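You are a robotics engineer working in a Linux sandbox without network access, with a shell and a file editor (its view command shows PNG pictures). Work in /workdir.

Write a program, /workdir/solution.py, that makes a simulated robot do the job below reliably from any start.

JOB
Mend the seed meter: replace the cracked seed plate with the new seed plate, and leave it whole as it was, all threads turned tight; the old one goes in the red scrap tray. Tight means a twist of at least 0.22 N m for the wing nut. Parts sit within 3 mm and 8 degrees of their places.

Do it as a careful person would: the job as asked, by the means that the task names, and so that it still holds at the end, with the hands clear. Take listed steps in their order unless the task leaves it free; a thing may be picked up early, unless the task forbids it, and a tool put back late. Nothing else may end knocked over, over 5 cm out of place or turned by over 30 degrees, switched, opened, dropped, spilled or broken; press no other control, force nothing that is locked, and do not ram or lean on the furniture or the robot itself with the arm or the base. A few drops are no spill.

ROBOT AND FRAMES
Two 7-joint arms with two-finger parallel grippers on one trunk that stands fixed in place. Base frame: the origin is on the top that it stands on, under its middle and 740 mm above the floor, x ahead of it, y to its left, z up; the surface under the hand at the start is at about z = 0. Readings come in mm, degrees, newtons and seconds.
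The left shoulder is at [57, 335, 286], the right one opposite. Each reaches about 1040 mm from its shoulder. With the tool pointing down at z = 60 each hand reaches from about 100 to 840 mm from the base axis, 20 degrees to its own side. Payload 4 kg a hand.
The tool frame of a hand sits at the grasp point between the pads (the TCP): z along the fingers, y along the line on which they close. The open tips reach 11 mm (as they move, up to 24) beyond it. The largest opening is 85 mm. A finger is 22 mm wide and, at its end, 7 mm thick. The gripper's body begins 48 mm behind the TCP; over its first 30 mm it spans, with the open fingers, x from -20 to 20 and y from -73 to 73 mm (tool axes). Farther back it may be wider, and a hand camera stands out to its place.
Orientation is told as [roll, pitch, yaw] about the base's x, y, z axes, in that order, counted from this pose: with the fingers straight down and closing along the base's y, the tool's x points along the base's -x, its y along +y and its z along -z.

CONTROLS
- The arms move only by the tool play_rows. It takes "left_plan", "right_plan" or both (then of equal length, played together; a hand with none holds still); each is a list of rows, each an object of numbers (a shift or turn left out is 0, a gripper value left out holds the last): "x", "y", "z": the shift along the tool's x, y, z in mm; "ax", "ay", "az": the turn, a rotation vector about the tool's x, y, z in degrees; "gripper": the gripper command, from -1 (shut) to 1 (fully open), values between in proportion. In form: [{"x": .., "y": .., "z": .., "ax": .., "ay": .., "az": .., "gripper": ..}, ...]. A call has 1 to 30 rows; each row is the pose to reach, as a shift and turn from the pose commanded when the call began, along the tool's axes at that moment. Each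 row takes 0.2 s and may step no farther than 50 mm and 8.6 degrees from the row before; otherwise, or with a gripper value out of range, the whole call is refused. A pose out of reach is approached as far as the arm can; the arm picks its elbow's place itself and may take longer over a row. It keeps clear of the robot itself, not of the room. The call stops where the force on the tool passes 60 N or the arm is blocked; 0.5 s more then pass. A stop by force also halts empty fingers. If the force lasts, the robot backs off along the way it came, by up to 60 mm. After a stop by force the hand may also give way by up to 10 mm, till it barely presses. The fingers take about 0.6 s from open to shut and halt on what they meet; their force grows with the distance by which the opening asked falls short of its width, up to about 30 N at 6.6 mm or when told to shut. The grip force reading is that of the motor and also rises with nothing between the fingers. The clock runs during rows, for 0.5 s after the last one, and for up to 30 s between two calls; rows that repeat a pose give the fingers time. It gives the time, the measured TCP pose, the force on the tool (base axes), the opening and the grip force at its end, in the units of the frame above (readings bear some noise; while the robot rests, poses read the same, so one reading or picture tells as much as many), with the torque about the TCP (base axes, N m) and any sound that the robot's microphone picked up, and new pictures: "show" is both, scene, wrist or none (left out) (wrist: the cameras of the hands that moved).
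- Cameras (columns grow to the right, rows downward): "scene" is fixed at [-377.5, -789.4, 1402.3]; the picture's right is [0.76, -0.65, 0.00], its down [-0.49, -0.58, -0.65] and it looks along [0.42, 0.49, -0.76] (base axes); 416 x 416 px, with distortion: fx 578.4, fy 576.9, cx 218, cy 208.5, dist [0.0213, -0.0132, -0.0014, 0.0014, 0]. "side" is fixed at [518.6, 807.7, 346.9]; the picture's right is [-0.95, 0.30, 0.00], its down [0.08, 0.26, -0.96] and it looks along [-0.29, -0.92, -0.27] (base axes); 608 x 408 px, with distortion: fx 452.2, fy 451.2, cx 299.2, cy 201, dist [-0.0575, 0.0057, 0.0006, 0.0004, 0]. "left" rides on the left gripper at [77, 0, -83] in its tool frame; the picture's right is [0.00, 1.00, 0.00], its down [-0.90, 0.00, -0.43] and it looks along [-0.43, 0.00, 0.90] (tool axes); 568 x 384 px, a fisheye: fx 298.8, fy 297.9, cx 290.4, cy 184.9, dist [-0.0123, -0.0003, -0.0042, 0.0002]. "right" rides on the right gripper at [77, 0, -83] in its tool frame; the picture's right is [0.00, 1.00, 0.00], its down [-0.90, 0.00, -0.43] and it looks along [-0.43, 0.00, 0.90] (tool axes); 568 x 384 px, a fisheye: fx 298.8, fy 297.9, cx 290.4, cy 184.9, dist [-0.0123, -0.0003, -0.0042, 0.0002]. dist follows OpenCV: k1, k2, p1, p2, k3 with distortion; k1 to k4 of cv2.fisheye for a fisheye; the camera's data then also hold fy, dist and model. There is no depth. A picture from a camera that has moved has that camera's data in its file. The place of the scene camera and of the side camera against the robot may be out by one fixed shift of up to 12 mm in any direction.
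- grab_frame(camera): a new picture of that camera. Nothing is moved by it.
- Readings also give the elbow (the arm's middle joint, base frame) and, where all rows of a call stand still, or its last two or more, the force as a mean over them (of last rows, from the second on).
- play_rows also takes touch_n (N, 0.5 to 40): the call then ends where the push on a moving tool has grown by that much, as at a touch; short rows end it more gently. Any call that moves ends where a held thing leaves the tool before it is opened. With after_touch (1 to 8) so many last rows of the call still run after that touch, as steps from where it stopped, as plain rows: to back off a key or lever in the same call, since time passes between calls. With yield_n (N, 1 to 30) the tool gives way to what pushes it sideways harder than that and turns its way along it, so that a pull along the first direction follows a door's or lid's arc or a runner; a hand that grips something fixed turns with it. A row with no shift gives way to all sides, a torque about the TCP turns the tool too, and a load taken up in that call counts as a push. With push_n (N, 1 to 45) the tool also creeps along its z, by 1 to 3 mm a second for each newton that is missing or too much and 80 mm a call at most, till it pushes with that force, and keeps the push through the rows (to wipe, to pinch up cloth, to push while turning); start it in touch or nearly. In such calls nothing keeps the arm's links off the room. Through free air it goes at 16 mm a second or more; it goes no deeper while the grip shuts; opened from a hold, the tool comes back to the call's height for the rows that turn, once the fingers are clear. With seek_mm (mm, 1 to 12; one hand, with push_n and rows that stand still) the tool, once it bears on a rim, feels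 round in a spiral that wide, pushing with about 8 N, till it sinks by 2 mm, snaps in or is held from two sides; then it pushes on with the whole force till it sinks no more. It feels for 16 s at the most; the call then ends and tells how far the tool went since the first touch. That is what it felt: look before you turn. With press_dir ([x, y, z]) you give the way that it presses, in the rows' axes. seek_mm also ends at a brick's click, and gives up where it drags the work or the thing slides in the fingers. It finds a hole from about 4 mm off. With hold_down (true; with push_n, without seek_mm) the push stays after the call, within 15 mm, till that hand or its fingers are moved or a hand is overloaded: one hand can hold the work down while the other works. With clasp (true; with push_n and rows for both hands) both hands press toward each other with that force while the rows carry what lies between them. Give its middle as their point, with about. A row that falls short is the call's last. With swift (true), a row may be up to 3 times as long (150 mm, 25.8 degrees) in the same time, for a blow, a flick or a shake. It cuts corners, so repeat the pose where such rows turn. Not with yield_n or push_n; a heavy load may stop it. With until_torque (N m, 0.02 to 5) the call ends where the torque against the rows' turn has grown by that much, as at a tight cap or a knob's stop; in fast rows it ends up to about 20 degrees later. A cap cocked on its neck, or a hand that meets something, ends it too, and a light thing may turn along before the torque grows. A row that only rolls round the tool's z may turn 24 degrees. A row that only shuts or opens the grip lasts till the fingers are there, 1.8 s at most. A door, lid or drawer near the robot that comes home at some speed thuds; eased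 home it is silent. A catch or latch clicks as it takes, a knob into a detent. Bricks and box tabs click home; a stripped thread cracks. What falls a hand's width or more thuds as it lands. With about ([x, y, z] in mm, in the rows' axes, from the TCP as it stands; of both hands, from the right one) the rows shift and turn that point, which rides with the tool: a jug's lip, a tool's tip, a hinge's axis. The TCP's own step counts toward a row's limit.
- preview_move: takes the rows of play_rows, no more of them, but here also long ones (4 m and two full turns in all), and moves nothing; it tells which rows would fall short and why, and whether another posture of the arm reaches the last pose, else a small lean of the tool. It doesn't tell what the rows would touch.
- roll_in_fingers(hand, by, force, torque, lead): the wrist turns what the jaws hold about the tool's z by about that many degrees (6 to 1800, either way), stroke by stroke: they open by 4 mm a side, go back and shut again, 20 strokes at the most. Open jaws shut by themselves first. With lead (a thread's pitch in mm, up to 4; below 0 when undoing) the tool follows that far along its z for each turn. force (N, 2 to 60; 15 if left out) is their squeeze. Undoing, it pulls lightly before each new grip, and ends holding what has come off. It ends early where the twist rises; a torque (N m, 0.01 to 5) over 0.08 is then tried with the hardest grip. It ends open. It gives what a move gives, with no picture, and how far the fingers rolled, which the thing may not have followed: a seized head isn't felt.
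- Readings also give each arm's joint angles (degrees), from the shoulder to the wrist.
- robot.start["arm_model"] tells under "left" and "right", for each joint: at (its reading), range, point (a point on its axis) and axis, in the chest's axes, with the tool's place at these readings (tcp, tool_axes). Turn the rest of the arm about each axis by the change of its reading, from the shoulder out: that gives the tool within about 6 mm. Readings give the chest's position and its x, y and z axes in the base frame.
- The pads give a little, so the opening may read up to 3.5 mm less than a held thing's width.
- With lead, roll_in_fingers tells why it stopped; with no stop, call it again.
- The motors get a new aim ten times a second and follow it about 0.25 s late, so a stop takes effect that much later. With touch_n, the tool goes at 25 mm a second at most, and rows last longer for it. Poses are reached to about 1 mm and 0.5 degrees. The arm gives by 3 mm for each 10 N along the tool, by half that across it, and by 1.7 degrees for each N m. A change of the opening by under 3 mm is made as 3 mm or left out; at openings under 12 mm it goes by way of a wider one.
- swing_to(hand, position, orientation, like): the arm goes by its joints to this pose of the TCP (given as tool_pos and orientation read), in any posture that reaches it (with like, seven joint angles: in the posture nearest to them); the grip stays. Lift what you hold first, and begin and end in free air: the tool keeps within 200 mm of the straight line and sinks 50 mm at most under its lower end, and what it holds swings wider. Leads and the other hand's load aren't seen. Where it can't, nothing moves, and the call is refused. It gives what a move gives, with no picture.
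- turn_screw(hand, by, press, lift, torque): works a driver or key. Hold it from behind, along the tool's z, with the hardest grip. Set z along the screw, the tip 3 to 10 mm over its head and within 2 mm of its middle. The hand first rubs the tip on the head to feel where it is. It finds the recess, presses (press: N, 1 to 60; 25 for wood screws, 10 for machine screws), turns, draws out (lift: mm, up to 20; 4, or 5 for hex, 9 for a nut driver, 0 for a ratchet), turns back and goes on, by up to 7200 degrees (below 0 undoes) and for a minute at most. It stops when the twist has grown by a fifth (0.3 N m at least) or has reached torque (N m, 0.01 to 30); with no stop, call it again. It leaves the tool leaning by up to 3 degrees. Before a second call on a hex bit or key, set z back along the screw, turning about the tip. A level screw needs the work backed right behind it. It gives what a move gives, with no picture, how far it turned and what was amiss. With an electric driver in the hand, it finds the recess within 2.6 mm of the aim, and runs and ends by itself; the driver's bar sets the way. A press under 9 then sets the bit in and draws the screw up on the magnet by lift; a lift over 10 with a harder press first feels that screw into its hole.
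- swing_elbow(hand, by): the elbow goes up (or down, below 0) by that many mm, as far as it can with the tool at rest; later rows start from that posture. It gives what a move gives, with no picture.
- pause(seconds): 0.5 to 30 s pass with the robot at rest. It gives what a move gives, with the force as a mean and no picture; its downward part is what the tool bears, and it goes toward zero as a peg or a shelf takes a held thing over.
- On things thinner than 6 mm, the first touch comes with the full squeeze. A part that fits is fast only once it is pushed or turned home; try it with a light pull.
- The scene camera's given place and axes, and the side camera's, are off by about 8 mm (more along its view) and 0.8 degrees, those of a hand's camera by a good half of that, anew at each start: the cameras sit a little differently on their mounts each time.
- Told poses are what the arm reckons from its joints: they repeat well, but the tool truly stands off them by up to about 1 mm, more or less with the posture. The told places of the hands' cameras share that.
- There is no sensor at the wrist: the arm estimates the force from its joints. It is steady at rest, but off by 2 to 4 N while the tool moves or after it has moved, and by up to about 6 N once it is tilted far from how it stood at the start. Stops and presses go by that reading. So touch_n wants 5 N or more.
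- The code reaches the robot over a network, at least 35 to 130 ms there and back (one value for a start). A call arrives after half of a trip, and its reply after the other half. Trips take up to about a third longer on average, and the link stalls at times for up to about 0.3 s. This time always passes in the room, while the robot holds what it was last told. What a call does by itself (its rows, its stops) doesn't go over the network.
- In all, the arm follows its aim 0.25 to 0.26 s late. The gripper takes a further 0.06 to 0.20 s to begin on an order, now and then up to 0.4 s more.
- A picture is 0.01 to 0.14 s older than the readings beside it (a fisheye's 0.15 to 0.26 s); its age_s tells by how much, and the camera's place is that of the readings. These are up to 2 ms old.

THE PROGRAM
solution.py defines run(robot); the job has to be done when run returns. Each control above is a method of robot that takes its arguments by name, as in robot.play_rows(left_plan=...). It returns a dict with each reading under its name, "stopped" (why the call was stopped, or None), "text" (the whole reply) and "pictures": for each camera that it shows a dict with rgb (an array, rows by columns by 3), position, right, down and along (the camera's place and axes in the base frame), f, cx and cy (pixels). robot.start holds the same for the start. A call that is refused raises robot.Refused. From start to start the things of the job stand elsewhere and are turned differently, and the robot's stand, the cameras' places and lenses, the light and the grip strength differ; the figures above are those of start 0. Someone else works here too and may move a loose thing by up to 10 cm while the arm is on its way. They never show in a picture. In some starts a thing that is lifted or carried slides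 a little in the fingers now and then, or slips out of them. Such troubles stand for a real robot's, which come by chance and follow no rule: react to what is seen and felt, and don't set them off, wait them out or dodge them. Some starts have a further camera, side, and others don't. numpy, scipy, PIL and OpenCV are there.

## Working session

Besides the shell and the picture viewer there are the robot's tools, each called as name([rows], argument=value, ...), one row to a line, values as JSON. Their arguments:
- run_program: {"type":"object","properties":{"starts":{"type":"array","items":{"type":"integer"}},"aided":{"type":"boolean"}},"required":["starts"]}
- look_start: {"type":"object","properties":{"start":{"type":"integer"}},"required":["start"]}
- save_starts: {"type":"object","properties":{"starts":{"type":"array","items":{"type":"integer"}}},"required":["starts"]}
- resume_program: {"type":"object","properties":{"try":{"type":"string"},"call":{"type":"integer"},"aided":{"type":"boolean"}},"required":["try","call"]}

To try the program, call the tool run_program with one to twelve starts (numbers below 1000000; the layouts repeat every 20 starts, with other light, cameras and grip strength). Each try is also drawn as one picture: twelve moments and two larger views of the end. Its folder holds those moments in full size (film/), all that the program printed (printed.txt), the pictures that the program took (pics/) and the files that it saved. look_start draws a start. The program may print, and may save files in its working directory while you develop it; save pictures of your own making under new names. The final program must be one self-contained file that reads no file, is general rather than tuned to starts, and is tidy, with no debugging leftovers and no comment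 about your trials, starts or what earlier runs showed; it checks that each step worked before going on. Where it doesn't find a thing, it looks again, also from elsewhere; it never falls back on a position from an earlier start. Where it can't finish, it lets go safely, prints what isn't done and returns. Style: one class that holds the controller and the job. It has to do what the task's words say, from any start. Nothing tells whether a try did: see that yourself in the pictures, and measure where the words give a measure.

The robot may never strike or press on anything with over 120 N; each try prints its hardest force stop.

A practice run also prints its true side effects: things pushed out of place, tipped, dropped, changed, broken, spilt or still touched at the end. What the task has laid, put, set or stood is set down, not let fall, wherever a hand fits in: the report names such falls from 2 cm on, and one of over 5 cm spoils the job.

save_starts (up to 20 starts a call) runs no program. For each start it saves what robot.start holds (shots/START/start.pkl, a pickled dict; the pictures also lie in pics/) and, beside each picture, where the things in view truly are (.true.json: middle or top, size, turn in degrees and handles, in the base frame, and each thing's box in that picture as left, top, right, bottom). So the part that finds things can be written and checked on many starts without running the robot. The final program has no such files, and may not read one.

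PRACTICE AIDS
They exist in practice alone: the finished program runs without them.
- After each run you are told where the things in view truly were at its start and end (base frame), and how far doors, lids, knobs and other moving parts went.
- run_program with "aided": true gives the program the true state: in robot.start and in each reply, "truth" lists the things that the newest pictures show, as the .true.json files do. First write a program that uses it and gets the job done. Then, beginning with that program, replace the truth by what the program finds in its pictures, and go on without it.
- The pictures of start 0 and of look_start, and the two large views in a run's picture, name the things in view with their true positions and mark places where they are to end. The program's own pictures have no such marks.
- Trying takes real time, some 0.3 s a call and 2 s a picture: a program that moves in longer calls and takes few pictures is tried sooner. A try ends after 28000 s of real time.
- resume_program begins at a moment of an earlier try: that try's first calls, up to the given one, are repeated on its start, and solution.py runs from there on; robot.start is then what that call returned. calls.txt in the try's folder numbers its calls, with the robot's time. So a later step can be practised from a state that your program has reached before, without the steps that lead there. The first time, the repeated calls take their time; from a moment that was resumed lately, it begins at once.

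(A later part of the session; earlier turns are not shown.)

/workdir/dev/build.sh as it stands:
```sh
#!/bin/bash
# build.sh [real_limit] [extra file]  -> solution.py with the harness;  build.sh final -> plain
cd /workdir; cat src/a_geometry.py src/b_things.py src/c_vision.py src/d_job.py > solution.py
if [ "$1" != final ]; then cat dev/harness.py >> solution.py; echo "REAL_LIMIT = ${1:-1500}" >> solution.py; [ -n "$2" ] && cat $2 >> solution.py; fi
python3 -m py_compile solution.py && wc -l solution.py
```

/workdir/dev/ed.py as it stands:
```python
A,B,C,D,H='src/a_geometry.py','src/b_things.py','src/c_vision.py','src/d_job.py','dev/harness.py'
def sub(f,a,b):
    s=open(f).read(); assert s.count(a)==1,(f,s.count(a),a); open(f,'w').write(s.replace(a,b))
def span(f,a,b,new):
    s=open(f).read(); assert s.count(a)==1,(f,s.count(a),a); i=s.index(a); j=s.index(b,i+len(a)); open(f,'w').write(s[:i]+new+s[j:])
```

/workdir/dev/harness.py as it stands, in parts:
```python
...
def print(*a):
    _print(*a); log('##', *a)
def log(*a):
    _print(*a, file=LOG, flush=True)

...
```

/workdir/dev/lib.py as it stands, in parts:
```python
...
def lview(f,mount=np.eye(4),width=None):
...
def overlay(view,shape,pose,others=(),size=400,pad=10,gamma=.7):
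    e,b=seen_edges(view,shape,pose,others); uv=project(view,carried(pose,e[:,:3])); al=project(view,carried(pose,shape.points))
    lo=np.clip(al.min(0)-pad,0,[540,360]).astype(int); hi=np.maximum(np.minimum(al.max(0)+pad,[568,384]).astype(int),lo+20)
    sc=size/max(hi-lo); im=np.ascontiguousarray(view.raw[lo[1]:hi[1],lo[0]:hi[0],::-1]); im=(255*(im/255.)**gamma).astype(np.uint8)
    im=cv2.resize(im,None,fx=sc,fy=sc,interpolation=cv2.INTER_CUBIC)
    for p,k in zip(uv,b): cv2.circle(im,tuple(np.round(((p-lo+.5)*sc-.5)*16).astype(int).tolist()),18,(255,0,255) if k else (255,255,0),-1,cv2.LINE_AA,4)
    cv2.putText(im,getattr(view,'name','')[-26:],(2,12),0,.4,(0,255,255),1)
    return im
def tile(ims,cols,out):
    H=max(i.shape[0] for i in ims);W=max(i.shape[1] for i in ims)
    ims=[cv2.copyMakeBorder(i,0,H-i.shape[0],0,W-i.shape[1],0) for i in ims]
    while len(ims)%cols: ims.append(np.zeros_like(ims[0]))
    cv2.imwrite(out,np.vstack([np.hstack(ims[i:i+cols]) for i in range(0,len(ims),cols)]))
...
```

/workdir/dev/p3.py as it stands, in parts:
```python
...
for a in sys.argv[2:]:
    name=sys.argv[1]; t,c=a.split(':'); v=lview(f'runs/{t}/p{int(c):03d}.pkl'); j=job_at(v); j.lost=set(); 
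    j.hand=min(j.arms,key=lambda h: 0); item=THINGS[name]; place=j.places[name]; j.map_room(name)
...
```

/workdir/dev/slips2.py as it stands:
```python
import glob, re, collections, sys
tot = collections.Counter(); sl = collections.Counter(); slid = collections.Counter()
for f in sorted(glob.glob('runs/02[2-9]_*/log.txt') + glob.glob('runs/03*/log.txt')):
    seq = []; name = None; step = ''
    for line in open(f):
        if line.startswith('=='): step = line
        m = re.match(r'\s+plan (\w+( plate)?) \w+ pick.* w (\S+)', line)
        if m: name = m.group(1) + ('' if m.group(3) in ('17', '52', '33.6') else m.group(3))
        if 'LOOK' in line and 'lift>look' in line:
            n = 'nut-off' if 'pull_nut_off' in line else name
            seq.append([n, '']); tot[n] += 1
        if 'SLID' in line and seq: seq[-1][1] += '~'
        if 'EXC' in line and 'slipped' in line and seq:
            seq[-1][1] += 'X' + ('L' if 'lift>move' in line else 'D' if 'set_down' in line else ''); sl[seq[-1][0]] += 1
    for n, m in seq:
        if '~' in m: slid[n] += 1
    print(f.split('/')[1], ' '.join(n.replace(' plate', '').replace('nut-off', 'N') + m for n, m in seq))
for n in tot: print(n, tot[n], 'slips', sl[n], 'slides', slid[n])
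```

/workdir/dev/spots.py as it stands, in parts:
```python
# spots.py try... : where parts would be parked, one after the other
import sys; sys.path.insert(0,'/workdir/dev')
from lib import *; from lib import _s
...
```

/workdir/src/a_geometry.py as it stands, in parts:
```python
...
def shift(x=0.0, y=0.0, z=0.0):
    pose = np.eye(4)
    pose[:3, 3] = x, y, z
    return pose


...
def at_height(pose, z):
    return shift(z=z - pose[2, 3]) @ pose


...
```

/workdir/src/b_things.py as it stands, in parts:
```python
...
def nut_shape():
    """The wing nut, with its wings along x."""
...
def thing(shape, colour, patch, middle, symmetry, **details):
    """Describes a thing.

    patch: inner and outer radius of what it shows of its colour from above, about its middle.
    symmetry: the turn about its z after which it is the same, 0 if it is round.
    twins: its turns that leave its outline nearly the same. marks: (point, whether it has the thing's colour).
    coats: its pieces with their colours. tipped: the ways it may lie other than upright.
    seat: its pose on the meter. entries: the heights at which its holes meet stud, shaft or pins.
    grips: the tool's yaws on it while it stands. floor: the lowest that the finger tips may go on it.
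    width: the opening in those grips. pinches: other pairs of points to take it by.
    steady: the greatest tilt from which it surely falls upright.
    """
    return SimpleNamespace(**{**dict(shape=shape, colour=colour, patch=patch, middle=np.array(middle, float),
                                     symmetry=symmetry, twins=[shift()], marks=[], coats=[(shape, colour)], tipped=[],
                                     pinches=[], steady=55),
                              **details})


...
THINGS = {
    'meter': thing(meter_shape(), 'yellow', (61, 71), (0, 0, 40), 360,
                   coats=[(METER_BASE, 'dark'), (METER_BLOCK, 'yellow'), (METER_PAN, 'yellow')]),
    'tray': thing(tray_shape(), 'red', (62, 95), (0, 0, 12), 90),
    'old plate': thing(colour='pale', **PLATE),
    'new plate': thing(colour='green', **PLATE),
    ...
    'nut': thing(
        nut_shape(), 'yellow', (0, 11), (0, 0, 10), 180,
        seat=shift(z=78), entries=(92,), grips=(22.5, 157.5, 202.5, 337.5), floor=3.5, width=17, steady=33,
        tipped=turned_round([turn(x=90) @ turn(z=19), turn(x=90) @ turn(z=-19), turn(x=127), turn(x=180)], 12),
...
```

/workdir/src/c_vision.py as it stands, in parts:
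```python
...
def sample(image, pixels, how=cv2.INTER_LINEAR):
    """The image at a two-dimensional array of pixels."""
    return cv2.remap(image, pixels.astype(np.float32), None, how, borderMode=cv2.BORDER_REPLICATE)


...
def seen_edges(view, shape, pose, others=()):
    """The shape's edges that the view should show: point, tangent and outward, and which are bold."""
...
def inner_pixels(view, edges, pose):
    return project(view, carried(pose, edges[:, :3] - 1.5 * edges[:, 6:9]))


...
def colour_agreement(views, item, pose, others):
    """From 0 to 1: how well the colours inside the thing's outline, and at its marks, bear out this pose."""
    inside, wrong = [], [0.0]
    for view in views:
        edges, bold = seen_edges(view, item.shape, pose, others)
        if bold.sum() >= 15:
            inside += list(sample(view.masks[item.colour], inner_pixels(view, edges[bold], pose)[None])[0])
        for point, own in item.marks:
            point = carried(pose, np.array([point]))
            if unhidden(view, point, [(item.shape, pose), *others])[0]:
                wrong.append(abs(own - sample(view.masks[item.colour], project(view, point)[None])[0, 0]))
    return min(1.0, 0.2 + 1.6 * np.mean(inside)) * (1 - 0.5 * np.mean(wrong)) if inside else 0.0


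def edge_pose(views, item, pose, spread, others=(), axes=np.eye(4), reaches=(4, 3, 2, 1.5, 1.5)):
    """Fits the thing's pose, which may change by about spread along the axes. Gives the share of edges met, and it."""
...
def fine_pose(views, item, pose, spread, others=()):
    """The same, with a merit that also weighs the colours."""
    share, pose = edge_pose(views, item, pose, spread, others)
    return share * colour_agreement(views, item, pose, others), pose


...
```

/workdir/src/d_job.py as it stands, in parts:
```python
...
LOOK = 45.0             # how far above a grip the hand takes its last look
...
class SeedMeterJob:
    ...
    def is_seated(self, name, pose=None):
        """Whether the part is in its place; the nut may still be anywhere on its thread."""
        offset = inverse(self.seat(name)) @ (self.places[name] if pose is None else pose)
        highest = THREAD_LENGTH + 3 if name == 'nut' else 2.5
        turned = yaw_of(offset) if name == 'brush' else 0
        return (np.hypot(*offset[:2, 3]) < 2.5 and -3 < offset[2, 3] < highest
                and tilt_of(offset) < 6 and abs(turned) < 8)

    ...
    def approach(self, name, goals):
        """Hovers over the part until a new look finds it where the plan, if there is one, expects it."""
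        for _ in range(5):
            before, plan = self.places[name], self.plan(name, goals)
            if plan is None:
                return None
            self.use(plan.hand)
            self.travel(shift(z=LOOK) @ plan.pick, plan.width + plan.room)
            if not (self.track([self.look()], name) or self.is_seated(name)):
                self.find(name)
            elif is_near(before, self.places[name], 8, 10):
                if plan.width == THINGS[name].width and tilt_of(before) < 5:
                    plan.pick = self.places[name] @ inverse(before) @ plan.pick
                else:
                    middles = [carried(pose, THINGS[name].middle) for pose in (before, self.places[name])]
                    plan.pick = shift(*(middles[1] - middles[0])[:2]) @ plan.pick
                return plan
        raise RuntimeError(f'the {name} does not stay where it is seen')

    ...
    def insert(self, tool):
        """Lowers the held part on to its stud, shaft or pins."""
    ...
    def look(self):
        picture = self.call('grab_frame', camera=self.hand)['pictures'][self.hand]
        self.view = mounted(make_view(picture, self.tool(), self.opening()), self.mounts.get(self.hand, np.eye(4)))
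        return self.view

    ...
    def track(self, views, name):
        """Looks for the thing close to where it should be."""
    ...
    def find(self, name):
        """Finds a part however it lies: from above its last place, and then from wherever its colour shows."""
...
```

```bash
cd /workdir; python3 dev/slips2.py | grep -E "^025|slips"; echo; grep -E "^##|plan |goal |note |^==|gauge" runs/025_start80/log.txt | cut -c1-130 | grep -vE "LOOK|twist|move " | head -90
```

```text
025_start75 N cone brush old new brush~ cone nut~
025_start76 N cone brush old new~ brush cone nut
025_start77 N~XD cone brush old~~ new brush~ cone nut
025_start78 N cone brush old new brush cone nut
025_start79 N cone brush old new brush cone nut
025_start80 N cone brush old new brush~ cone nut
025_start81 NX cone brush old new brushXL brush cone nutX nut44~ nut
025_start82 N cone brush old new~ brush cone nut
025_start83 N cone brush old new brush cone nut
025_start84 N cone brushXD old~ newXL new brush cone nut
025_start85 N cone brush old new brush~ cone nut
025_start86 N cone brush~ old new brushX brush46XD brush cone nut
nut-off 49 slips 6 slides 5
cone 95 slips 1 slides 2
brush 110 slips 6 slides 19
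old plate 51 slips 4 slides 2
new plate 50 slips 3 slides 6
nut 66 slips 10 slides 10
nut44 13 slips 6 slides 5
brush46 1 slips 1 slides 0

== survey the bench 0.0 call 0
   note meter 0.65 [281.3  47.7   0.1] yaw -0.7 tilt 0.0 None
7 42.2 gauge_camera>look_round>travel>swing l [276.   54.6 389.7] [  0.   -0.1 128.1] w 85.2 F [-0.8 -0.6  0.5] Tz -0.1 J [50  5 -
   gauge [ 1.   1.8  2.7 -0.5  0.1  0. ] [289.5  50.3   0. ] -0.45
   note nut 0.80 [289.6  50.2  78.1] yaw 89.6 tilt 0.0 None
   note tray 0.88 [ 308.  -238.6   -0. ] yaw 89.6 tilt 0.0 None
   note new plate 0.85 [242.1 305.   -0. ] yaw 54.2 tilt 0.0 None
== take off the wing nut 53.0 call 14
   note nut 0.81 [289.1  50.1  77.9] yaw 89.6 tilt 0.3 None
   goal nut set_down [372.3 226.8  28. ] -90 pitch 0 tilt 0 cost 3
   note nut 0.85 [372.4 228.   -0.6] yaw -113.2 tilt 0.4 None
== take off the cone 181.2 call 59
   plan cone left pick [289.5  50.3  81. ] -150 pitch 0 w 52 cost 2 cpu 1.8
   note cone 0.63 [289.6  49.7  58. ] yaw -0.5 tilt 0.2 None
   goal cone set_down [ 132.3 -108.2   23. ] -150 pitch 0 tilt 0 cost 0
   note cone 0.83 [ 132.3 -108.5    0.3] yaw -0.2 tilt 0.1 None
== take off the brush 209.7 call 78
   plan brush left pick [366.5  49.7  67.5] 180 pitch 0 w 52 cost 10 cpu 0.5
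   note brush 0.79 [366.1  49.8  44.3] yaw -0.4 tilt 0.2 None
   goal brush set_down [430.9 323.5  24.9] 180 pitch 0 tilt 0 cost 0
   note brush 0.70 [432.7 324.    3.3] yaw 0.2 tilt 0.3 None
== put the cracked plate in the scrap tray 234.5 call 95
   note tray 0.00 [ 308.  -238.6   -0. ] yaw 89.6 tilt 0.0 None
   note tray 0.88 [ 307.4 -238.6   -0. ] yaw 90.0 tilt 0.0 None
   plan old plate left pick [289.5  50.3  67. ] 0 pitch 0 w 33.6 cost 11 cpu 0.3
   note old plate 0.98 [289.4  50.3  35.9] yaw -0.3 tilt 0.3 None
   goal old plate lay_in_tray [ 307.2 -238.9   35.2] 0 pitch 0 tilt 0 cost 0
   note tray 0.90 [ 307.9 -238.1   -0. ] yaw 89.6 tilt 0.1 None
   note old plate 0.98 [ 307.4 -238.1    3.9] yaw -0.0 tilt 0.3 None
== fit the new plate 272.3 call 118
   plan new plate right pick [242.1 305.   31. ] -6 pitch 0 w 33.6 cost 25 cpu 0.3
122 294.4 gauge_camera>look_round>travel>swing r [240.8 -30.2 390.4] [   0.1    0.  -121.2] w 85.2 F [-0.4  0.2 -1.6] Tz 0.11 J [5
   gauge [-0.1 -3.5 -5.6  0.   0.1  0. ] [289.4  49.2   0. ] -0.54
   note new plate 1.00 [242.3 303.5  -0.5] yaw 54.3 tilt 0.2 None
   goal new plate insert [289.7  50.   66.7] -1 pitch 0 tilt 0 cost 10
   note new plate 0.93 [289.7  49.9  35.5] yaw 60.0 tilt 0.1 None
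== fit the brush 341.6 call 156
   plan brush left pick [432.7 323.9  26.8] -180 pitch 0 w 52 cost 31 cpu 0.5
   note brush 0.85 [432.2 323.9   2.8] yaw 0.2 tilt 1.5 None
   goal brush insert [367.6  48.4  69.4] 180 pitch 2 tilt 0 cost 11
   note brush 0.74 [366.5  49.8  44.3] yaw -0.7 tilt 2.3 None
== fit the cone 391.4 call 184
   plan cone left pick [ 132.3 -108.5   23.3] 180 pitch 0 w 52 cost 0 cpu 1.4
   note cone 0.87 [ 132.3 -108.5    0.3] yaw -0.2 tilt 0.1 None
   goal cone insert [289.6  50.3  81.4] 180 pitch 0 tilt 0 cost 0
   note cone 0.89 [289.7  50.8  58.3] yaw -0.2 tilt 0.1 None
== put on and tighten the wing nut 417.5 call 202
   plan nut left pick [372.2 227.9  27.4] -136 pitch 0 w 17 cost 2 cpu 0.8
   note nut 0.51 [372.3 228.1  -0.6] yaw -113.1 tilt 0.5 None
   note nut 0.75 [372.4 228.7  -0.5] yaw 66.6 tilt 0.8 None
   plan nut left pick [372.2 229.1  27.5] -136 pitch 0 w 17 cost 2 cpu 0.6
   note nut 0.56 [372.4 227.9  -0.4] yaw 66.9 tilt 0.4 None
   note nut 0.77 [372.6 229.    0.3] yaw 66.7 tilt 1.1 None
   plan nut left pick [372.1 228.8  28.3] -136 pitch 1 w 17 cost 3 cpu 0.6
   note nut 0.54 [372.5 228.5   0.2] yaw 66.6 tilt 1.0 None
   note nut 0.75 [372.3 228.8  -0.6] yaw 66.9 tilt 0.2 None
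   plan nut left pick [372.3 228.7  27.4] -136 pitch 0 w 17 cost 2 cpu 0.4
   note nut 0.54 [372.2 227.9  -0.5] yaw 66.8 tilt 0.4 None
   note nut 0.79 [372.5 228.9  -0.3] yaw 66.8 tilt 1.0 None
   plan nut left pick [372.1 228.8  27.6] -136 pitch 1 w 17 cost 3 cpu 0.4
   note nut 0.61 [372.3 228.2  -0.2] yaw 66.7 tilt 0.8 None
   goal nut insert [289.4  49.4 106. ] -143 pitch 0 tilt 0 cost 10
   note nut 0.85 [289.5  49.9  85.4] yaw 59.7 tilt 0.1 None
   note nut 0.95 [289.2  50.4  85.5] yaw 59.4 tilt 0.1 None
   note nut 0.86 [289.8  50.5  77.9] yaw 173.4 tilt 0.8 None
== check the work 702.3 call 310
   note old plate 0.78 [ 305.4 -236.9    3.8] yaw -0.0 tilt 0.3 None
   note new plate 0.97 [289.1  50.9  35.5] yaw 59.9 tilt 0.1 None
   note brush 0.74 [366.3  49.9  44.4] yaw -0.6 tilt 2.8 None
   note cone 0.65 [289.6  51.2  57.9] yaw -0.2 tilt 0.1 None
   note nut 0.82 [289.4  50.4  77.5] yaw 173.5 tilt 0.3 None
## The seed meter is mended.
== withdraw the hand 714.1 call 318
## sim 720.0 real 1339 calls 319
```

```bash
cd /workdir; grep -n -B8 -A10 "swing_to was refused" runs/025_start81/log.txt | cut -c1-210 | head -50
```

```text
218-165 362.4 find>search>look_round>twist r [366.7 231.1 209.2] [ -0.2   0.2 126.4] w 84.7 F [ 0.7  0.  -1.7] Tz 0.01 J [ 78  56  52  46 -40  91 -97]  
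219-166 LOOK search>look_round>look>look
220-167 365.1 find>search>look_round>twist r [367.  231.2 209.6] [   0.5    0.4 -118.9] w 84.7 F [ 1.   0.9 -0.6] Tz 0.01 J [ 51  54 -32  45  26  86 -12]  
221-168 LOOK search>look_round>look>look
222-   note nut 0.90 [378.2 182.8  -0. ] yaw 68.5 tilt 1.0 None
223-   note brush 0.92 [394.5 286.3   1.3] yaw -0.2 tilt 3.4 None
224-   plan brush left pick [395.8 286.9  24.8] 180 pitch -3 w 52 cost 29 cpu 0.3
225-169 371.3 carry>approach>use>move r [229.5 -23.  390.8] [   0.     0.  -118.7] w 84.7 F [ 1.9 -0.2 -0.8] Tz -0.19 J [ 27   8 -40  85   5  89  -5]  
226:170 fit>bring>carry>approach>use>swing EXC swing_to was refused: it found no way there; nothing moved 
227:## fit the brush: swing_to was refused: it found no way there; nothing moved
228-   plan brush left pick [395.8 286.9  24.8] 180 pitch -3 w 52 cost 29 cpu 0.3
229-171 372.4 carry>approach>use>move r [229.4 -22.5 391. ] [  -0.1   -0.3 -118.7] w 84.7 F [ 1.6  0.5 -0.9] Tz -0.19 J [ 27   8 -40  84   5  90  -5]  
230-172 377.9 carry>approach>use>swing r [  85.8 -628.1  390.3] [ 0.  -0.1  4.9] w 84.7 F [ 1.1  0.8 -0.8] Tz -0.1 J [-82  -2   3  93   0  89 -90]  
231-173 382.8 carry>approach>travel>swing l [407.1 284.5 390. ] [  0.   -0.1 179.7] w 55.9 F [ 1.2 -2.   0.2] Tz -0.04 J [ 2  5 -6 86  0 89 -8]  
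232-174 384.4 carry>approach>travel>move l [395.8 287.4 169.9] [  1.2  -3.  179.6] w 74.1 F [ 0.  -0.3  0.6] Tz -0.04 J [  5  17   0 115  -2  51  -4]  
233-175 386.0 carry>approach>travel>move l [396.2 286.5  70.1] [   1.6   -3.1 -179.9] w 74.1 F [-0.2 -0.7  0.9] Tz -0.16 J [  5  29  -1 122  -3  32  -3]  
234-176 LOOK carry>approach>look>look
235-   note brush 0.96 [396.3 287.5   1.4] yaw -0.1 tilt 3.1 None
236-177 386.9 bring>carry>grasp>move l [397.3 288.3  54.8] [  0.9  -3.  179.6] w 74.1 F [0. 0. 0.] Tz 0.01 J [  6  31   0 123  -2  29  -4]  
237-178 388.9 bring>carry>grasp>move l [397.5 287.3  24.3] [   1.2   -2.9 -179.9] w 74.1 F [ 0.1 -0.5  0.7] Tz 0.12 J [  5  36  -1 124  -3  23  -3]  
```

```bash
cd /workdir; grep -n -B1 "note nut 0.5" runs/025_start80/log.txt | grep LOOK; cat > dev/n1.py <<'EOF'
# n1.py name try:call ... : overlay and merit of a tracked part
import sys; sys.path.insert(0,'/workdir/dev')
from lib import *
name=sys.argv[1]; ims=[]
for a in sys.argv[2:]:
    t,c=a.split(':'); v=lview(f'runs/{t}/p{int(c):03d}.pkl'); P=v.data['places']; item=THINGS[name]
    others=[(THINGS[o].shape,p) for o,p in P.items() if o!=name and o not in v.data['lost']]
    share,pose=edge_pose([v],item,P[name],(3,3,1.5,1.5,1.5,5),others)
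    print(a,'share',round(share,2),'colour',round(colour_agreement([v],item,pose,others),2),'grain',round(v.grain,1))
    ims.append(overlay(v,item.shape,pose,others,size=420,pad=30)); 
    raw=v.raw; v.raw=(np.dstack([v.masks[item.colour]]*3)*255).astype(np.uint8); ims.append(overlay(v,item.shape,pose,others,size=420,pad=30))
tile(ims,4,'v/n1.png')
EOF
c=$(grep -B1 "note nut 0.5" runs/025_start80/log.txt | grep LOOK | cut -d' ' -f1 | head -2); python3 dev/n1.py nut $(for k in $c; do echo 025_start80:$k; done)
```

```text
287-206 LOOK carry>approach>look>look
302-218 LOOK carry>approach>look>look
316-229 LOOK carry>approach>look>look
330-240 LOOK carry>approach>look>look
025_start80:206 share 0.88 colour 0.58 grain 3.7
025_start80:218 share 0.88 colour 0.64 grain 3.6
```

View /workdir/v/n1.png

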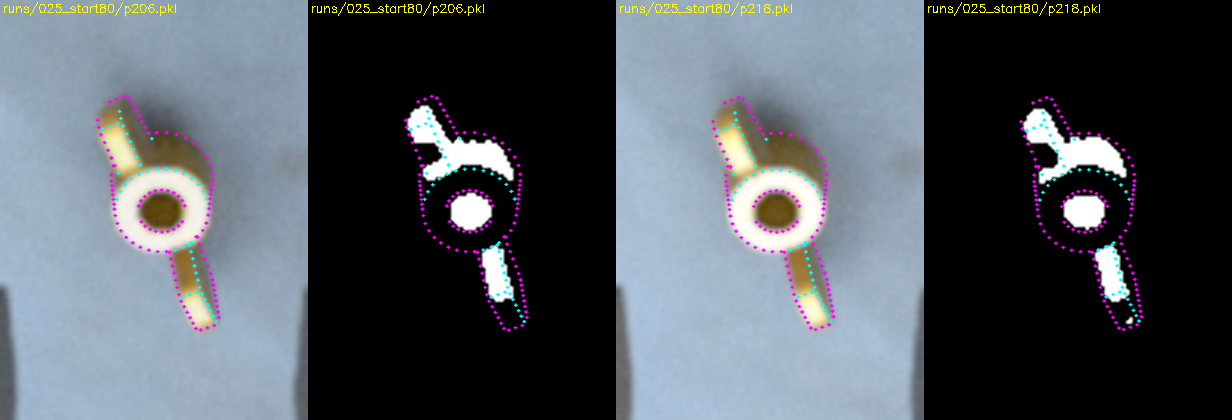

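```bash
cd /workdir; cat > dev/merits2.py <<'EOF'
import glob,re,collections,sys,numpy as np
M=collections.defaultdict(list)
for f in sorted(sum([glob.glob(f'runs/{p}*/log.txt') for p in sys.argv[1:]],[])):
    who=''
    for l in open(f):
        m=re.match(r'(\d+) LOOK (\S+)',l)
        if m: call=m[1]; w=m[2].split('>'); who=[x for x in w if x not in('look',)][-1]
        m=re.match(r'   note (.*?) ([\d.]+) \[(.*?)\] yaw (\S+) tilt (\S+)',l)
        if m:
            z=float(m[3].split()[2]); M[(m[1],who,'meter' if z>30 else 'bench')].append((float(m[2]),f.split('/')[1][1:].replace('_start','s')+':'+call+(f'(t{float(m[5]):.0f})' if float(m[5])>8 else '')))
for k in sorted(M):
    v=sorted(M[k]); print(k,len(v),'med',v[len(v)//2][0],' '.join(f'{a}@{b}' for a,b in v[:6] if a<0.68))
EOF
python3 dev/merits2.py 023 024 025
```

```text
('brush', 'approach', 'bench') 53 med 0.94 0.01@24s69:149(t178) 0.04@23s60:178(t178) 0.44@25s81:159
('brush', 'approach', 'meter') 36 med 0.8 0.67@25s85:82
('brush', 'look_round', 'bench') 12 med 0.9 
('brush', 'look_round', 'meter') 35 med 0.8 
('brush', 'put_down', 'bench') 44 med 0.91 0.6@25s81:100 0.64@25s75:96 0.66@23s43:98
('brush', 'put_down', 'meter') 36 med 0.83 0.67@23s56:164
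('cone', 'approach', 'bench') 38 med 0.9 0.0@25s77:198 0.0@25s82:188 0.6@24s63:200 0.64@24s73:170
('cone', 'approach', 'meter') 36 med 0.67 0.53@25s84:65 0.54@25s78:65 0.56@23s61:88 0.56@24s74:67 0.57@23s53:65 0.57@23s54:65
('cone', 'look_round', 'bench') 7 med 0.88 
('cone', 'look_round', 'meter') 35 med 0.69 0.58@24s71:267 0.6@25s85:259 0.61@25s76:260 0.62@25s77:297 0.65@24s69:370 0.65@25s80:318
('cone', 'put_down', 'bench') 35 med 0.87 
('cone', 'put_down', 'meter') 36 med 0.86 
('meter', 'wide_views', 'bench') 36 med 0.78 0.55@23s43:6 0.6@24s70:6 0.61@25s83:6 0.62@24s69:6 0.63@23s53:6 0.63@23s59:6
('new plate', 'approach', 'bench') 40 med 0.93 0.03@23s57:126
('new plate', 'look_round', 'bench') 44 med 0.93 
('new plate', 'look_round', 'meter') 35 med 0.92 
('new plate', 'put_down', 'meter') 36 med 0.91 
('nut', 'approach', 'bench') 75 med 0.89 0.0@23s52:229 0.0@23s58:201 0.0@23s62:201 0.0@24s65:200 0.0@24s66:209 0.51@25s80:206
('nut', 'check_nut_is_down', 'meter') 35 med 0.9 
('nut', 'look_round', 'bench') 50 med 0.83 0.67@24s67:229(t89)
('nut', 'look_round', 'meter') 72 med 0.83 0.62@24s69:14 0.67@24s74:14 0.67@25s83:14
('nut', 'put_down', 'bench') 39 med 0.88 0.28@24s69:277(t23) 0.36@24s70:235(t25) 0.36@24s74:281(t17) 0.46@25s81:273(t29)
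('nut', 'put_down', 'meter') 36 med 0.93 
('nut', 'reach_for_nut', 'meter') 73 med 0.92 
('old plate', 'approach', 'meter') 39 med 0.95 
('old plate', 'look_round', 'bench') 38 med 0.83 0.49@25s77:297 0.54@24s65:284 0.63@24s68:261 0.66@24s69:370
('old plate', 'look_round', 'meter') 3 med 0.95 
('old plate', 'put_down', 'bench') 36 med 0.98 
('tray', 'lift', 'bench') 3 med 0.87 
('tray', 'look_at_load', 'bench') 36 med 0.93 
('tray', 'look_round', 'bench') 41 med 0.93 0.0@23s60:206
('tray', 'put_down', 'bench') 33 med 0.0 0.0@23s43:113 0.0@23s55:97 0.0@23s57:97 0.0@23s58:95 0.0@23s59:146 0.0@23s61:156
('tray', 'wide_views', 'bench') 18 med 0.93 
```

```bash
cd /workdir; cat > /tmp/e5.py <<'EOF'
import sys; sys.path.insert(0, '/workdir/dev')
from ed import *
sub(C, """    inside, wrong = [], [0.0]
    for view in views:
        edges, bold = seen_edges(view, item.shape, pose, others)
        if bold.sum() >= 15:
            inside += list(sample(view.masks[item.colour], inner_pixels(view, edges[bold], pose)[None])[0])
""", """    inside, glare, wrong = [], [], [0.0]
    for view in views:
        edges, bold = seen_edges(view, item.shape, pose, others)
        if bold.sum() >= 15:
            pixels = inner_pixels(view, edges[bold], pose)[None]
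            inside += list(sample(view.masks[item.colour], pixels)[0])
            glare += list(sample(view.masks['pale'], pixels)[0] * item.shiny)
""")
sub(C, """    return min(1.0, 0.2 + 1.6 * np.mean(inside)) * (1 - 0.5 * np.mean(wrong)) if inside else 0.0
""", """    if not inside:
        return 0.0
    return min(1.0, 0.2 + 1.6 * np.mean(inside) / max(0.5, 1 - np.mean(glare))) * (1 - 0.5 * np.mean(wrong))
""")
sub(B, "    steady: the greatest tilt from which it surely falls upright.\n",
       "    steady: the greatest tilt from which it surely falls upright. shiny: whether glare may hide its colour.\n")
sub(B, "pinches=[], steady=55),", "pinches=[], steady=55, shiny=False),")
sub(B, "        nut_shape(), 'yellow', (0, 11), (0, 0, 10), 180,\n", "        nut_shape(), 'yellow', (0, 11), (0, 0, 10), 180, shiny=True,\n")
sub(D, """        for _ in range(5):
            before, plan = self.places[name], self.plan(name, goals)
""", """        unmoved = False
        for _ in range(5):
            before, plan = self.places[name], self.plan(name, goals)
""")
sub(D, """            if not (self.track([self.look()], name) or self.is_seated(name)):
                self.find(name)
""", """            if not (self.track([self.look()], name) or unmoved or self.is_seated(name)):
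                self.find(name)
                unmoved = math.dist(before[:3, 3], self.places[name][:3, 3]) < 3
""")
EOF
python3 /tmp/e5.py; python3 dev/n1.py nut 025_start80:206 025_start80:218 023_start52:229 024_start65:200; grep -B3 -A12 "note brush 0.44" runs/025_start81/log.txt | cut -c1-150 | grep -E "plan|note"; python3 dev/n1.py brush 025_start81:159 025_start81:100
```

```text
025_start80:206 share 0.88 colour 0.96 grain 3.7
025_start80:218 share 0.88 colour 1.0 grain 3.6
023_start52:229 share 0.0 colour 0.2 grain 3.3
024_start65:200 share 0.0 colour 0.2 grain 3.4
   note brush 0.44 [392.9 287.6   3.3] yaw 0.3 tilt 2.1 None
   note nut 0.90 [378.2 182.8  -0. ] yaw 68.5 tilt 1.0 None
   note brush 0.92 [394.5 286.3   1.3] yaw -0.2 tilt 3.4 None
   plan brush left pick [395.8 286.9  24.8] 180 pitch -3 w 52 cost 29 cpu 0.3
025_start81:159 share 0.33 colour 1.0 grain 2.8
025_start81:100 share 0.57 colour 0.97 grain 2.8
```

View /workdir/v/n1.png

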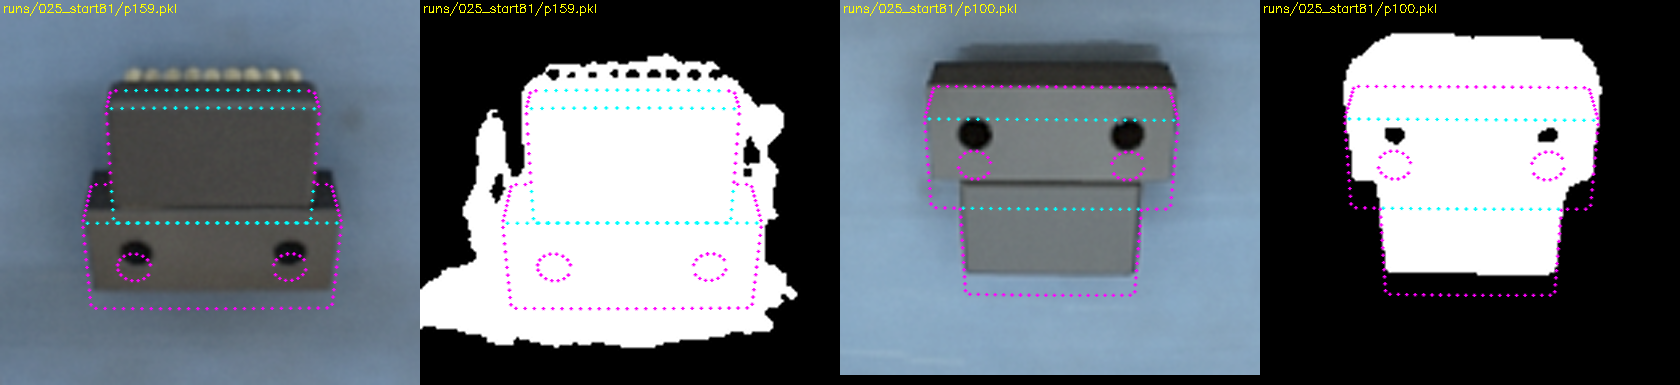

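```bash
cd /workdir; awk '/^== take off the brush/,/^== put the cracked/' runs/025_start81/log.txt | cut -c1-190 | tail -18; for f in runs/02[45]*/log.txt; do awk '/^== take off the brush/,/^== put the cracked/' $f | grep -E "load brush|note brush" | tail -2 | cut -c1-120 | tr '\n' ' ' | sed 's/ \+/ /g; s/load brush.* at//'; echo; done
```

```text
88 216.2 bring>carry>grasp>move l [367.7  -0.4  97.6] [  0.   0. 180.] w 74.5 F [ 0.1 -1.8  2. ] Tz -0.1 J [ 46  34  -2 102   2  44 -48]  
89 218.2 bring>carry>grasp>move l [367.5  -0.   67.5] [  0.    0.  179.4] w 74.5 F [ 0.5 -0.3 -0.3] Tz 0.1 J [ 46  37  -2 104   2  39 -48]  
90 220.0 bring>carry>grasp>grip l [367.6  -0.1  67.7] [  0.    0.  179.4] w 52.1 F [ 0.5 -0.4 -0.3] Tz 0.09 J [ 46  37  -2 104   2  39 -48]  
91 LOOK carry>lift>look>look
92 221.8 bring>carry>lift>move l [367.4   0.2 126.7] [  0.    0.  179.4] w 52.1 F [ 1.   0.9 -2.3] Tz -0.11 J [ 45  31  -2 101   2  48 -48]  
93 LOOK look_at_load>look_at_load>look>look
   load brush  [0.1 0.1 0.1] [-0.  0.  0.] at [367.5   0.8 103.3] yaw -0.5 tilt 0.3
   goal brush set_down [394.2 287.3  24.5] 180 pitch 0 tilt 0 cost 12
94 225.4 bring>carry>put_down>move l [393.4 287.3 125.5] [  0.1   0.1 179.9] w 52.1 F [ 0.1 -0.1 -1.2] Tz -0.03 J [  7  20   0 122   0  38  -7]  
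95 LOOK look_at_load>look_at_load>look>look
   load brush  [0.  0.3 0.9] [-0.1  2.4  0.3] at [393.5 287.6 101.2] yaw -0.4 tilt 2.6
96 228.2 carry>put_down>set_down>move l [394.1 287.5  57. ] [   0.1   -0.3 -179.6] w 52.1 F [1.6 0.6 1.5] Tz -0.02 J [  7  29   0 126   0  25  -7]  
97 231.4 carry>put_down>set_down>move l [393.8 287.4  27.6] [  0.   -0.3 179.9] w 52.1 F [ 1.  -0.1  2.1] Tz 0.0 J [  7  34   0 127   0  19  -7] stopped in row 13 (left hand): the force on t
98 232.8 carry>put_down>release>grip l [395.1 287.5  27.4] [  0.   -0.3 179.9] w 74.9 F [1.4 0.  1.4] Tz -0.02 J [  7  34   0 127   0  20  -7]  
99 234.5 carry>put_down>release>move l [394.8 287.3  87.1] [  0.   -0.1 179.9] w 74.9 F [ 1.2  1.  -1.3] Tz -0.17 J [  7  25   0 124   0  31  -7]  
100 LOOK carry>put_down>look>look
   note brush 0.60 [397.7 287.5   3.3] yaw -0.1 tilt 2.2 None
== put the cracked plate in the scrap tray 234.5 call 100
  [ 118.6 -155.8 102.7] yaw 0.8 tilt 0.7 note brush 0.85 [ 119.3 -156.5 1.3] yaw 0.8 tilt 0.7 None 
  [ 106. -203.6 103.5] yaw -0.6 tilt 0.1 note brush 0.87 [ 107.1 -205.2 1.2] yaw -0.1 tilt 0.8 None 
  [ 142.3 -106.9 103.3] yaw 0.3 tilt 0.3 note brush 0.94 [ 143. -108.4 2.6] yaw 0.2 tilt 0.9 None 
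  [ 153.8 -216.4 103.6] yaw -0.5 tilt 0.4 note brush 0.85 [ 154.9 -216.8 1.6] yaw -0.4 tilt 0.8 None 
  [130.1 36.1 102.2] yaw 0.3 tilt 0.3 note brush 0.86 [131.3 35.7 2.2] yaw 0.4 tilt 1.2 None 
  [154.5 -73.1 102.5] yaw -0.0 tilt 0.2 note brush 1.00 [155.7 -71.8 1.8] yaw -0.6 tilt 1.7 None 
  [250.1 156.7 102.4] yaw -0.3 tilt 0.4 note brush 0.94 [251.6 155.9 1.9] yaw -0.4 tilt 1.7 None 
  [131.2 34.8 101.3] yaw 0.3 tilt 2.8 note brush 0.70 [131.7 36.1 3.1] yaw 0.2 tilt 0.1 None 
  [417.1 172.6 102.1] yaw 29.3 tilt 0.5 note brush 0.88 [418.1 173. 0.7] yaw 29.7 tilt 1.4 None 
  [380.5 355.1 103.7] yaw -29.8 tilt 0.3 note brush 0.98 [381. 354.2 2.1] yaw -30.4 tilt 1.5 None 
  [ 117.7 -203.5 102.9] yaw 0.0 tilt 0.4 note brush 0.85 [ 118.7 -204.5 1.3] yaw 0.2 tilt 1.1 None 
  [ 142.5 -156.8 104. ] yaw -0.1 tilt 0.3 note brush 0.91 [ 143.1 -155.6 1.9] yaw 0.1 tilt 1.3 None 
  [237.8 47.6 103.7] yaw 0.2 tilt 0.4 note brush 0.64 [239.1 48.2 2.3] yaw 0.6 tilt 1.0 None 
  [ 154.8 -143.7 102.9] yaw -0.0 tilt 0.3 note brush 0.90 [ 155.3 -144.9 2.8] yaw -0.1 tilt 1.1 None 
  [141.6 -96. 103.8] yaw 0.1 tilt 0.5 note brush 0.88 [143.2 -96.9 2.2] yaw 0.3 tilt 1.3 None 
  [141.2 -95.7 102.7] yaw -0.4 tilt 0.2 note brush 0.85 [143.9 -96. 1.9] yaw 0.2 tilt 1.2 None 
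  [358.5 204.8 103.4] yaw 0.5 tilt 0.3 note brush 0.84 [359.5 203.5 2.3] yaw 0.2 tilt 1.2 None 
  [430.4 323.6 102.5] yaw -0.7 tilt 2.4 note brush 0.70 [432.7 324. 3.3] yaw 0.2 tilt 0.3 None 
  [393.5 287.6 101.2] yaw -0.4 tilt 2.6 note brush 0.60 [397.7 287.5 3.3] yaw -0.1 tilt 2.2 None 
  [345.9 156.5 102.8] yaw -0.0 tilt 0.4 note brush 0.88 [347.5 155.3 2.2] yaw -0.2 tilt 1.4 None 
  [273.2 137.1 103.7] yaw 30.3 tilt 0.7 note brush 0.96 [273.1 136.6 0.7] yaw 30.7 tilt 1.4 None 
  [ 129.4 -203.5 102.3] yaw -0.3 tilt 0.3 note brush 0.87 [ 216.8 -204.3 1.5] yaw -0.5 tilt 3.0 None 
  [130.2 23.4 104.1] yaw -0.1 tilt 0.6 note brush 0.88 [131.4 24.4 2.3] yaw 0.1 tilt 1.2 None 
  [260.5 101.5 102.8] yaw 30.0 tilt 0.4 note brush 0.97 [261.6 100.5 0.9] yaw 29.8 tilt 1.4 None 
```

```bash
cd /workdir; cat > dev/t1.py <<'EOF'
import sys,re; sys.path.insert(0,'/workdir/dev')
from lib import *
item=THINGS['brush']
for f in sorted(glob.glob('runs/02[45]*/log.txt')):
    L=open(f).read().split('\n')
    for i,l in enumerate(L):
        if 'LOOK carry>put_down>look' in l and L[i+1].startswith('   note brush'):
            v=lview(f[:-7]+f'p{int(l.split()[0]):03d}.pkl'); P=v.data['places']; g=P['brush']
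            if g[2,3]>20: continue
            others=[(THINGS[o].shape,p) for o,p in P.items() if o!='brush' and o not in v.data['lost']]
            out=[]
            for start in (g, shift(z=-2)@g, at_height(g,0.5)):
                m,p=fine_pose([v],item,start,(3,3,1.5,1.5,1.5,5),others); out.append(f'{m:.2f} {p[:3,3]} {math.degrees(math.asin(p[2,0])):.1f}')
            print(f.split('/')[1][1:],g[:3,3].round(1),f'{math.degrees(math.asin(g[2,0])):.1f}',' | '.join(out))
EOF
OMP_NUM_THREADS=1 python3 dev/t1.py | sed 's/ \+/ /g'
```

```text
24_start63 [ 118.3 -156.9 2. ] 0.1 0.85 [ 119.25 -156.45 1.33] -0.7 | 0.84 [ 119.59 -156.45 0.41] -0.8 | 0.84 [ 119.51 -156.45 0.6 ] -0.8
24_start64 [ 106.1 -205.4 2. ] -0.1 0.87 [ 107.09 -205.17 1.25] -0.8 | 0.89 [ 107.32 -205.11 0.6 ] -0.8 | 0.90 [ 107.26 -205.13 0.74] -0.8
24_start65 [ 142.3 -108.3 2.2] -0.0 0.94 [ 142.97 -108.39 2.57] -0.9 | 0.90 [ 142.57 -108.41 1.48] -1.1 | 0.90 [ 142.63 -108.4 1.64] -1.1
24_start66 [ 154.2 -216.5 2.6] 0.2 0.85 [ 154.93 -216.76 1.59] -0.8 | 0.89 [ 155.18 -216.75 0.71] -1.0 | 0.87 [ 155.2 -216.75 0.66] -0.9
24_start67 [129.9 35.9 1.7] -0.1 0.86 [131.29 35.7 2.22] -1.2 | 0.80 [130.83 35.75 1.16] -1.4 | 0.84 [131.01 35.73 1.58] -1.3
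24_start68 [154.5 -71.8 1.5] -0.3 1.00 [155.72 -71.79 1.78] -1.7 | 0.93 [155.37 -71.81 1.02] -1.9 | 0.96 [155.55 -71.8 1.41] -1.8
24_start69 [250. 155.8 2.1] 0.2 0.94 [251.64 155.95 1.86] -1.7 | 0.99 [251.23 155.97 1.12] -1.8 | 0.99 [251.31 155.96 1.28] -1.8
24_start70 [130.4 35.6 3.6] 2.7 0.70 [131.66 36.1 3.11] 0.1 | 0.72 [131.24 36.13 2.07] 0.3 | 0.70 [131.03 36.16 1.53] 0.4
24_start71 [417.3 172.3 2.1] -0.1 0.88 [418.08 173.05 0.69] -1.4 | 0.92 [418.36 173.24 -0.16] -1.3 | 0.94 [418.3 173.2 0.03] -1.3
24_start72 [380.9 354.4 1.8] -0.3 0.98 [380.95 354.15 2.11] -1.5 | 0.93 [380.65 354.34 1.23] -1.7 | 0.95 [380.75 354.27 1.55] -1.6
24_start73 [ 118. -204.4 2. ] -0.1 0.85 [ 118.71 -204.46 1.34] -1.1 | 0.86 [ 118.97 -204.47 0.59] -1.1 | 0.85 [ 118.89 -204.46 0.78] -1.1
24_start74 [ 142. -156. 1.8] -0.2 0.91 [ 143.13 -155.56 1.93] -1.3 | 0.88 [ 142.72 -155.59 1.02] -1.5 | 0.89 [ 142.86 -155.59 1.33] -1.5
25_start75 [238.1 47.8 1.8] -0.0 0.64 [239.09 48.22 2.31] -1.0 | 0.59 [238.41 48.3 0.94] -1.0 | 0.68 [238.67 48.27 1.47] -1.0
25_start76 [ 154.2 -145.2 2.3] 0.2 0.90 [ 155.28 -144.88 2.81] -1.1 | 0.89 [ 154.86 -144.89 1.73] -1.3 | 0.90 [ 154.9 -144.88 1.85] -1.3
25_start77 [142.8 -97.1 2. ] 0.0 0.88 [143.24 -96.93 2.25] -1.3 | 0.87 [142.78 -96.9 1.22] -1.6 | 0.88 [142.9 -96.91 1.51] -1.5
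25_start78 [142.6 -96.7 1.6] -0.1 0.85 [143.86 -96.01 1.92] -1.2 | 0.75 [143.33 -96.03 0.76] -1.4 | 0.80 [143.59 -96.02 1.3 ] -1.3
25_start79 [358.7 203.6 1.5] 0.0 0.84 [359.53 203.52 2.34] -1.2 | 0.68 [358.94 203.52 1.17] -1.3 | 0.85 [359.22 203.52 1.76] -1.3
25_start80 [429.4 324. 3.2] 1.9 0.70 [432.67 324.04 3.25] -0.1 | 0.66 [432.17 324.05 2.17] -0.1 | 0.62 [431.98 324.05 1.71] -0.1
25_start81 [393.7 287.7 3.3] 2.2 0.55 [391.8 287.48 3.58] 1.9 | 0.80 [396.98 287.46 1.54] -0.1 | 0.75 [396.79 287.46 1.09] -0.1
25_start82 [346.6 155.4 1.7] -0.2 0.88 [347.52 155.27 2.25] -1.4 | 0.79 [347.03 155.31 1.28] -1.6 | 0.87 [347.22 155.29 1.68] -1.5
25_start83 [273. 136.9 1.7] -0.2 0.96 [273.12 136.6 0.66] -1.3 | 0.92 [273.36 136.78 0.06] -1.2 | 0.92 [273.26 136.7 0.29] -1.3
25_start85 [130.5 24.2 1.7] 0.1 0.88 [131.4 24.4 2.25] -1.2 | 0.69 [131.03 24.38 1.02] -1.2 | 0.73 [131.17 24.37 1.51] -1.2
25_start86 [261.8 100.3 2. ] -0.2 0.97 [261.58 100.49 0.87] -1.4 | 0.91 [261.84 100.66 0.07] -1.3 | 0.92 [261.78 100.62 0.25] -1.4
```

```bash
cd /workdir; dev/build.sh 4000; awk 'length > 120 {print FILENAME": "FNR": "length}' src/*.py; cp -r src src_bak_1130
```

```text
1715 solution.py
```

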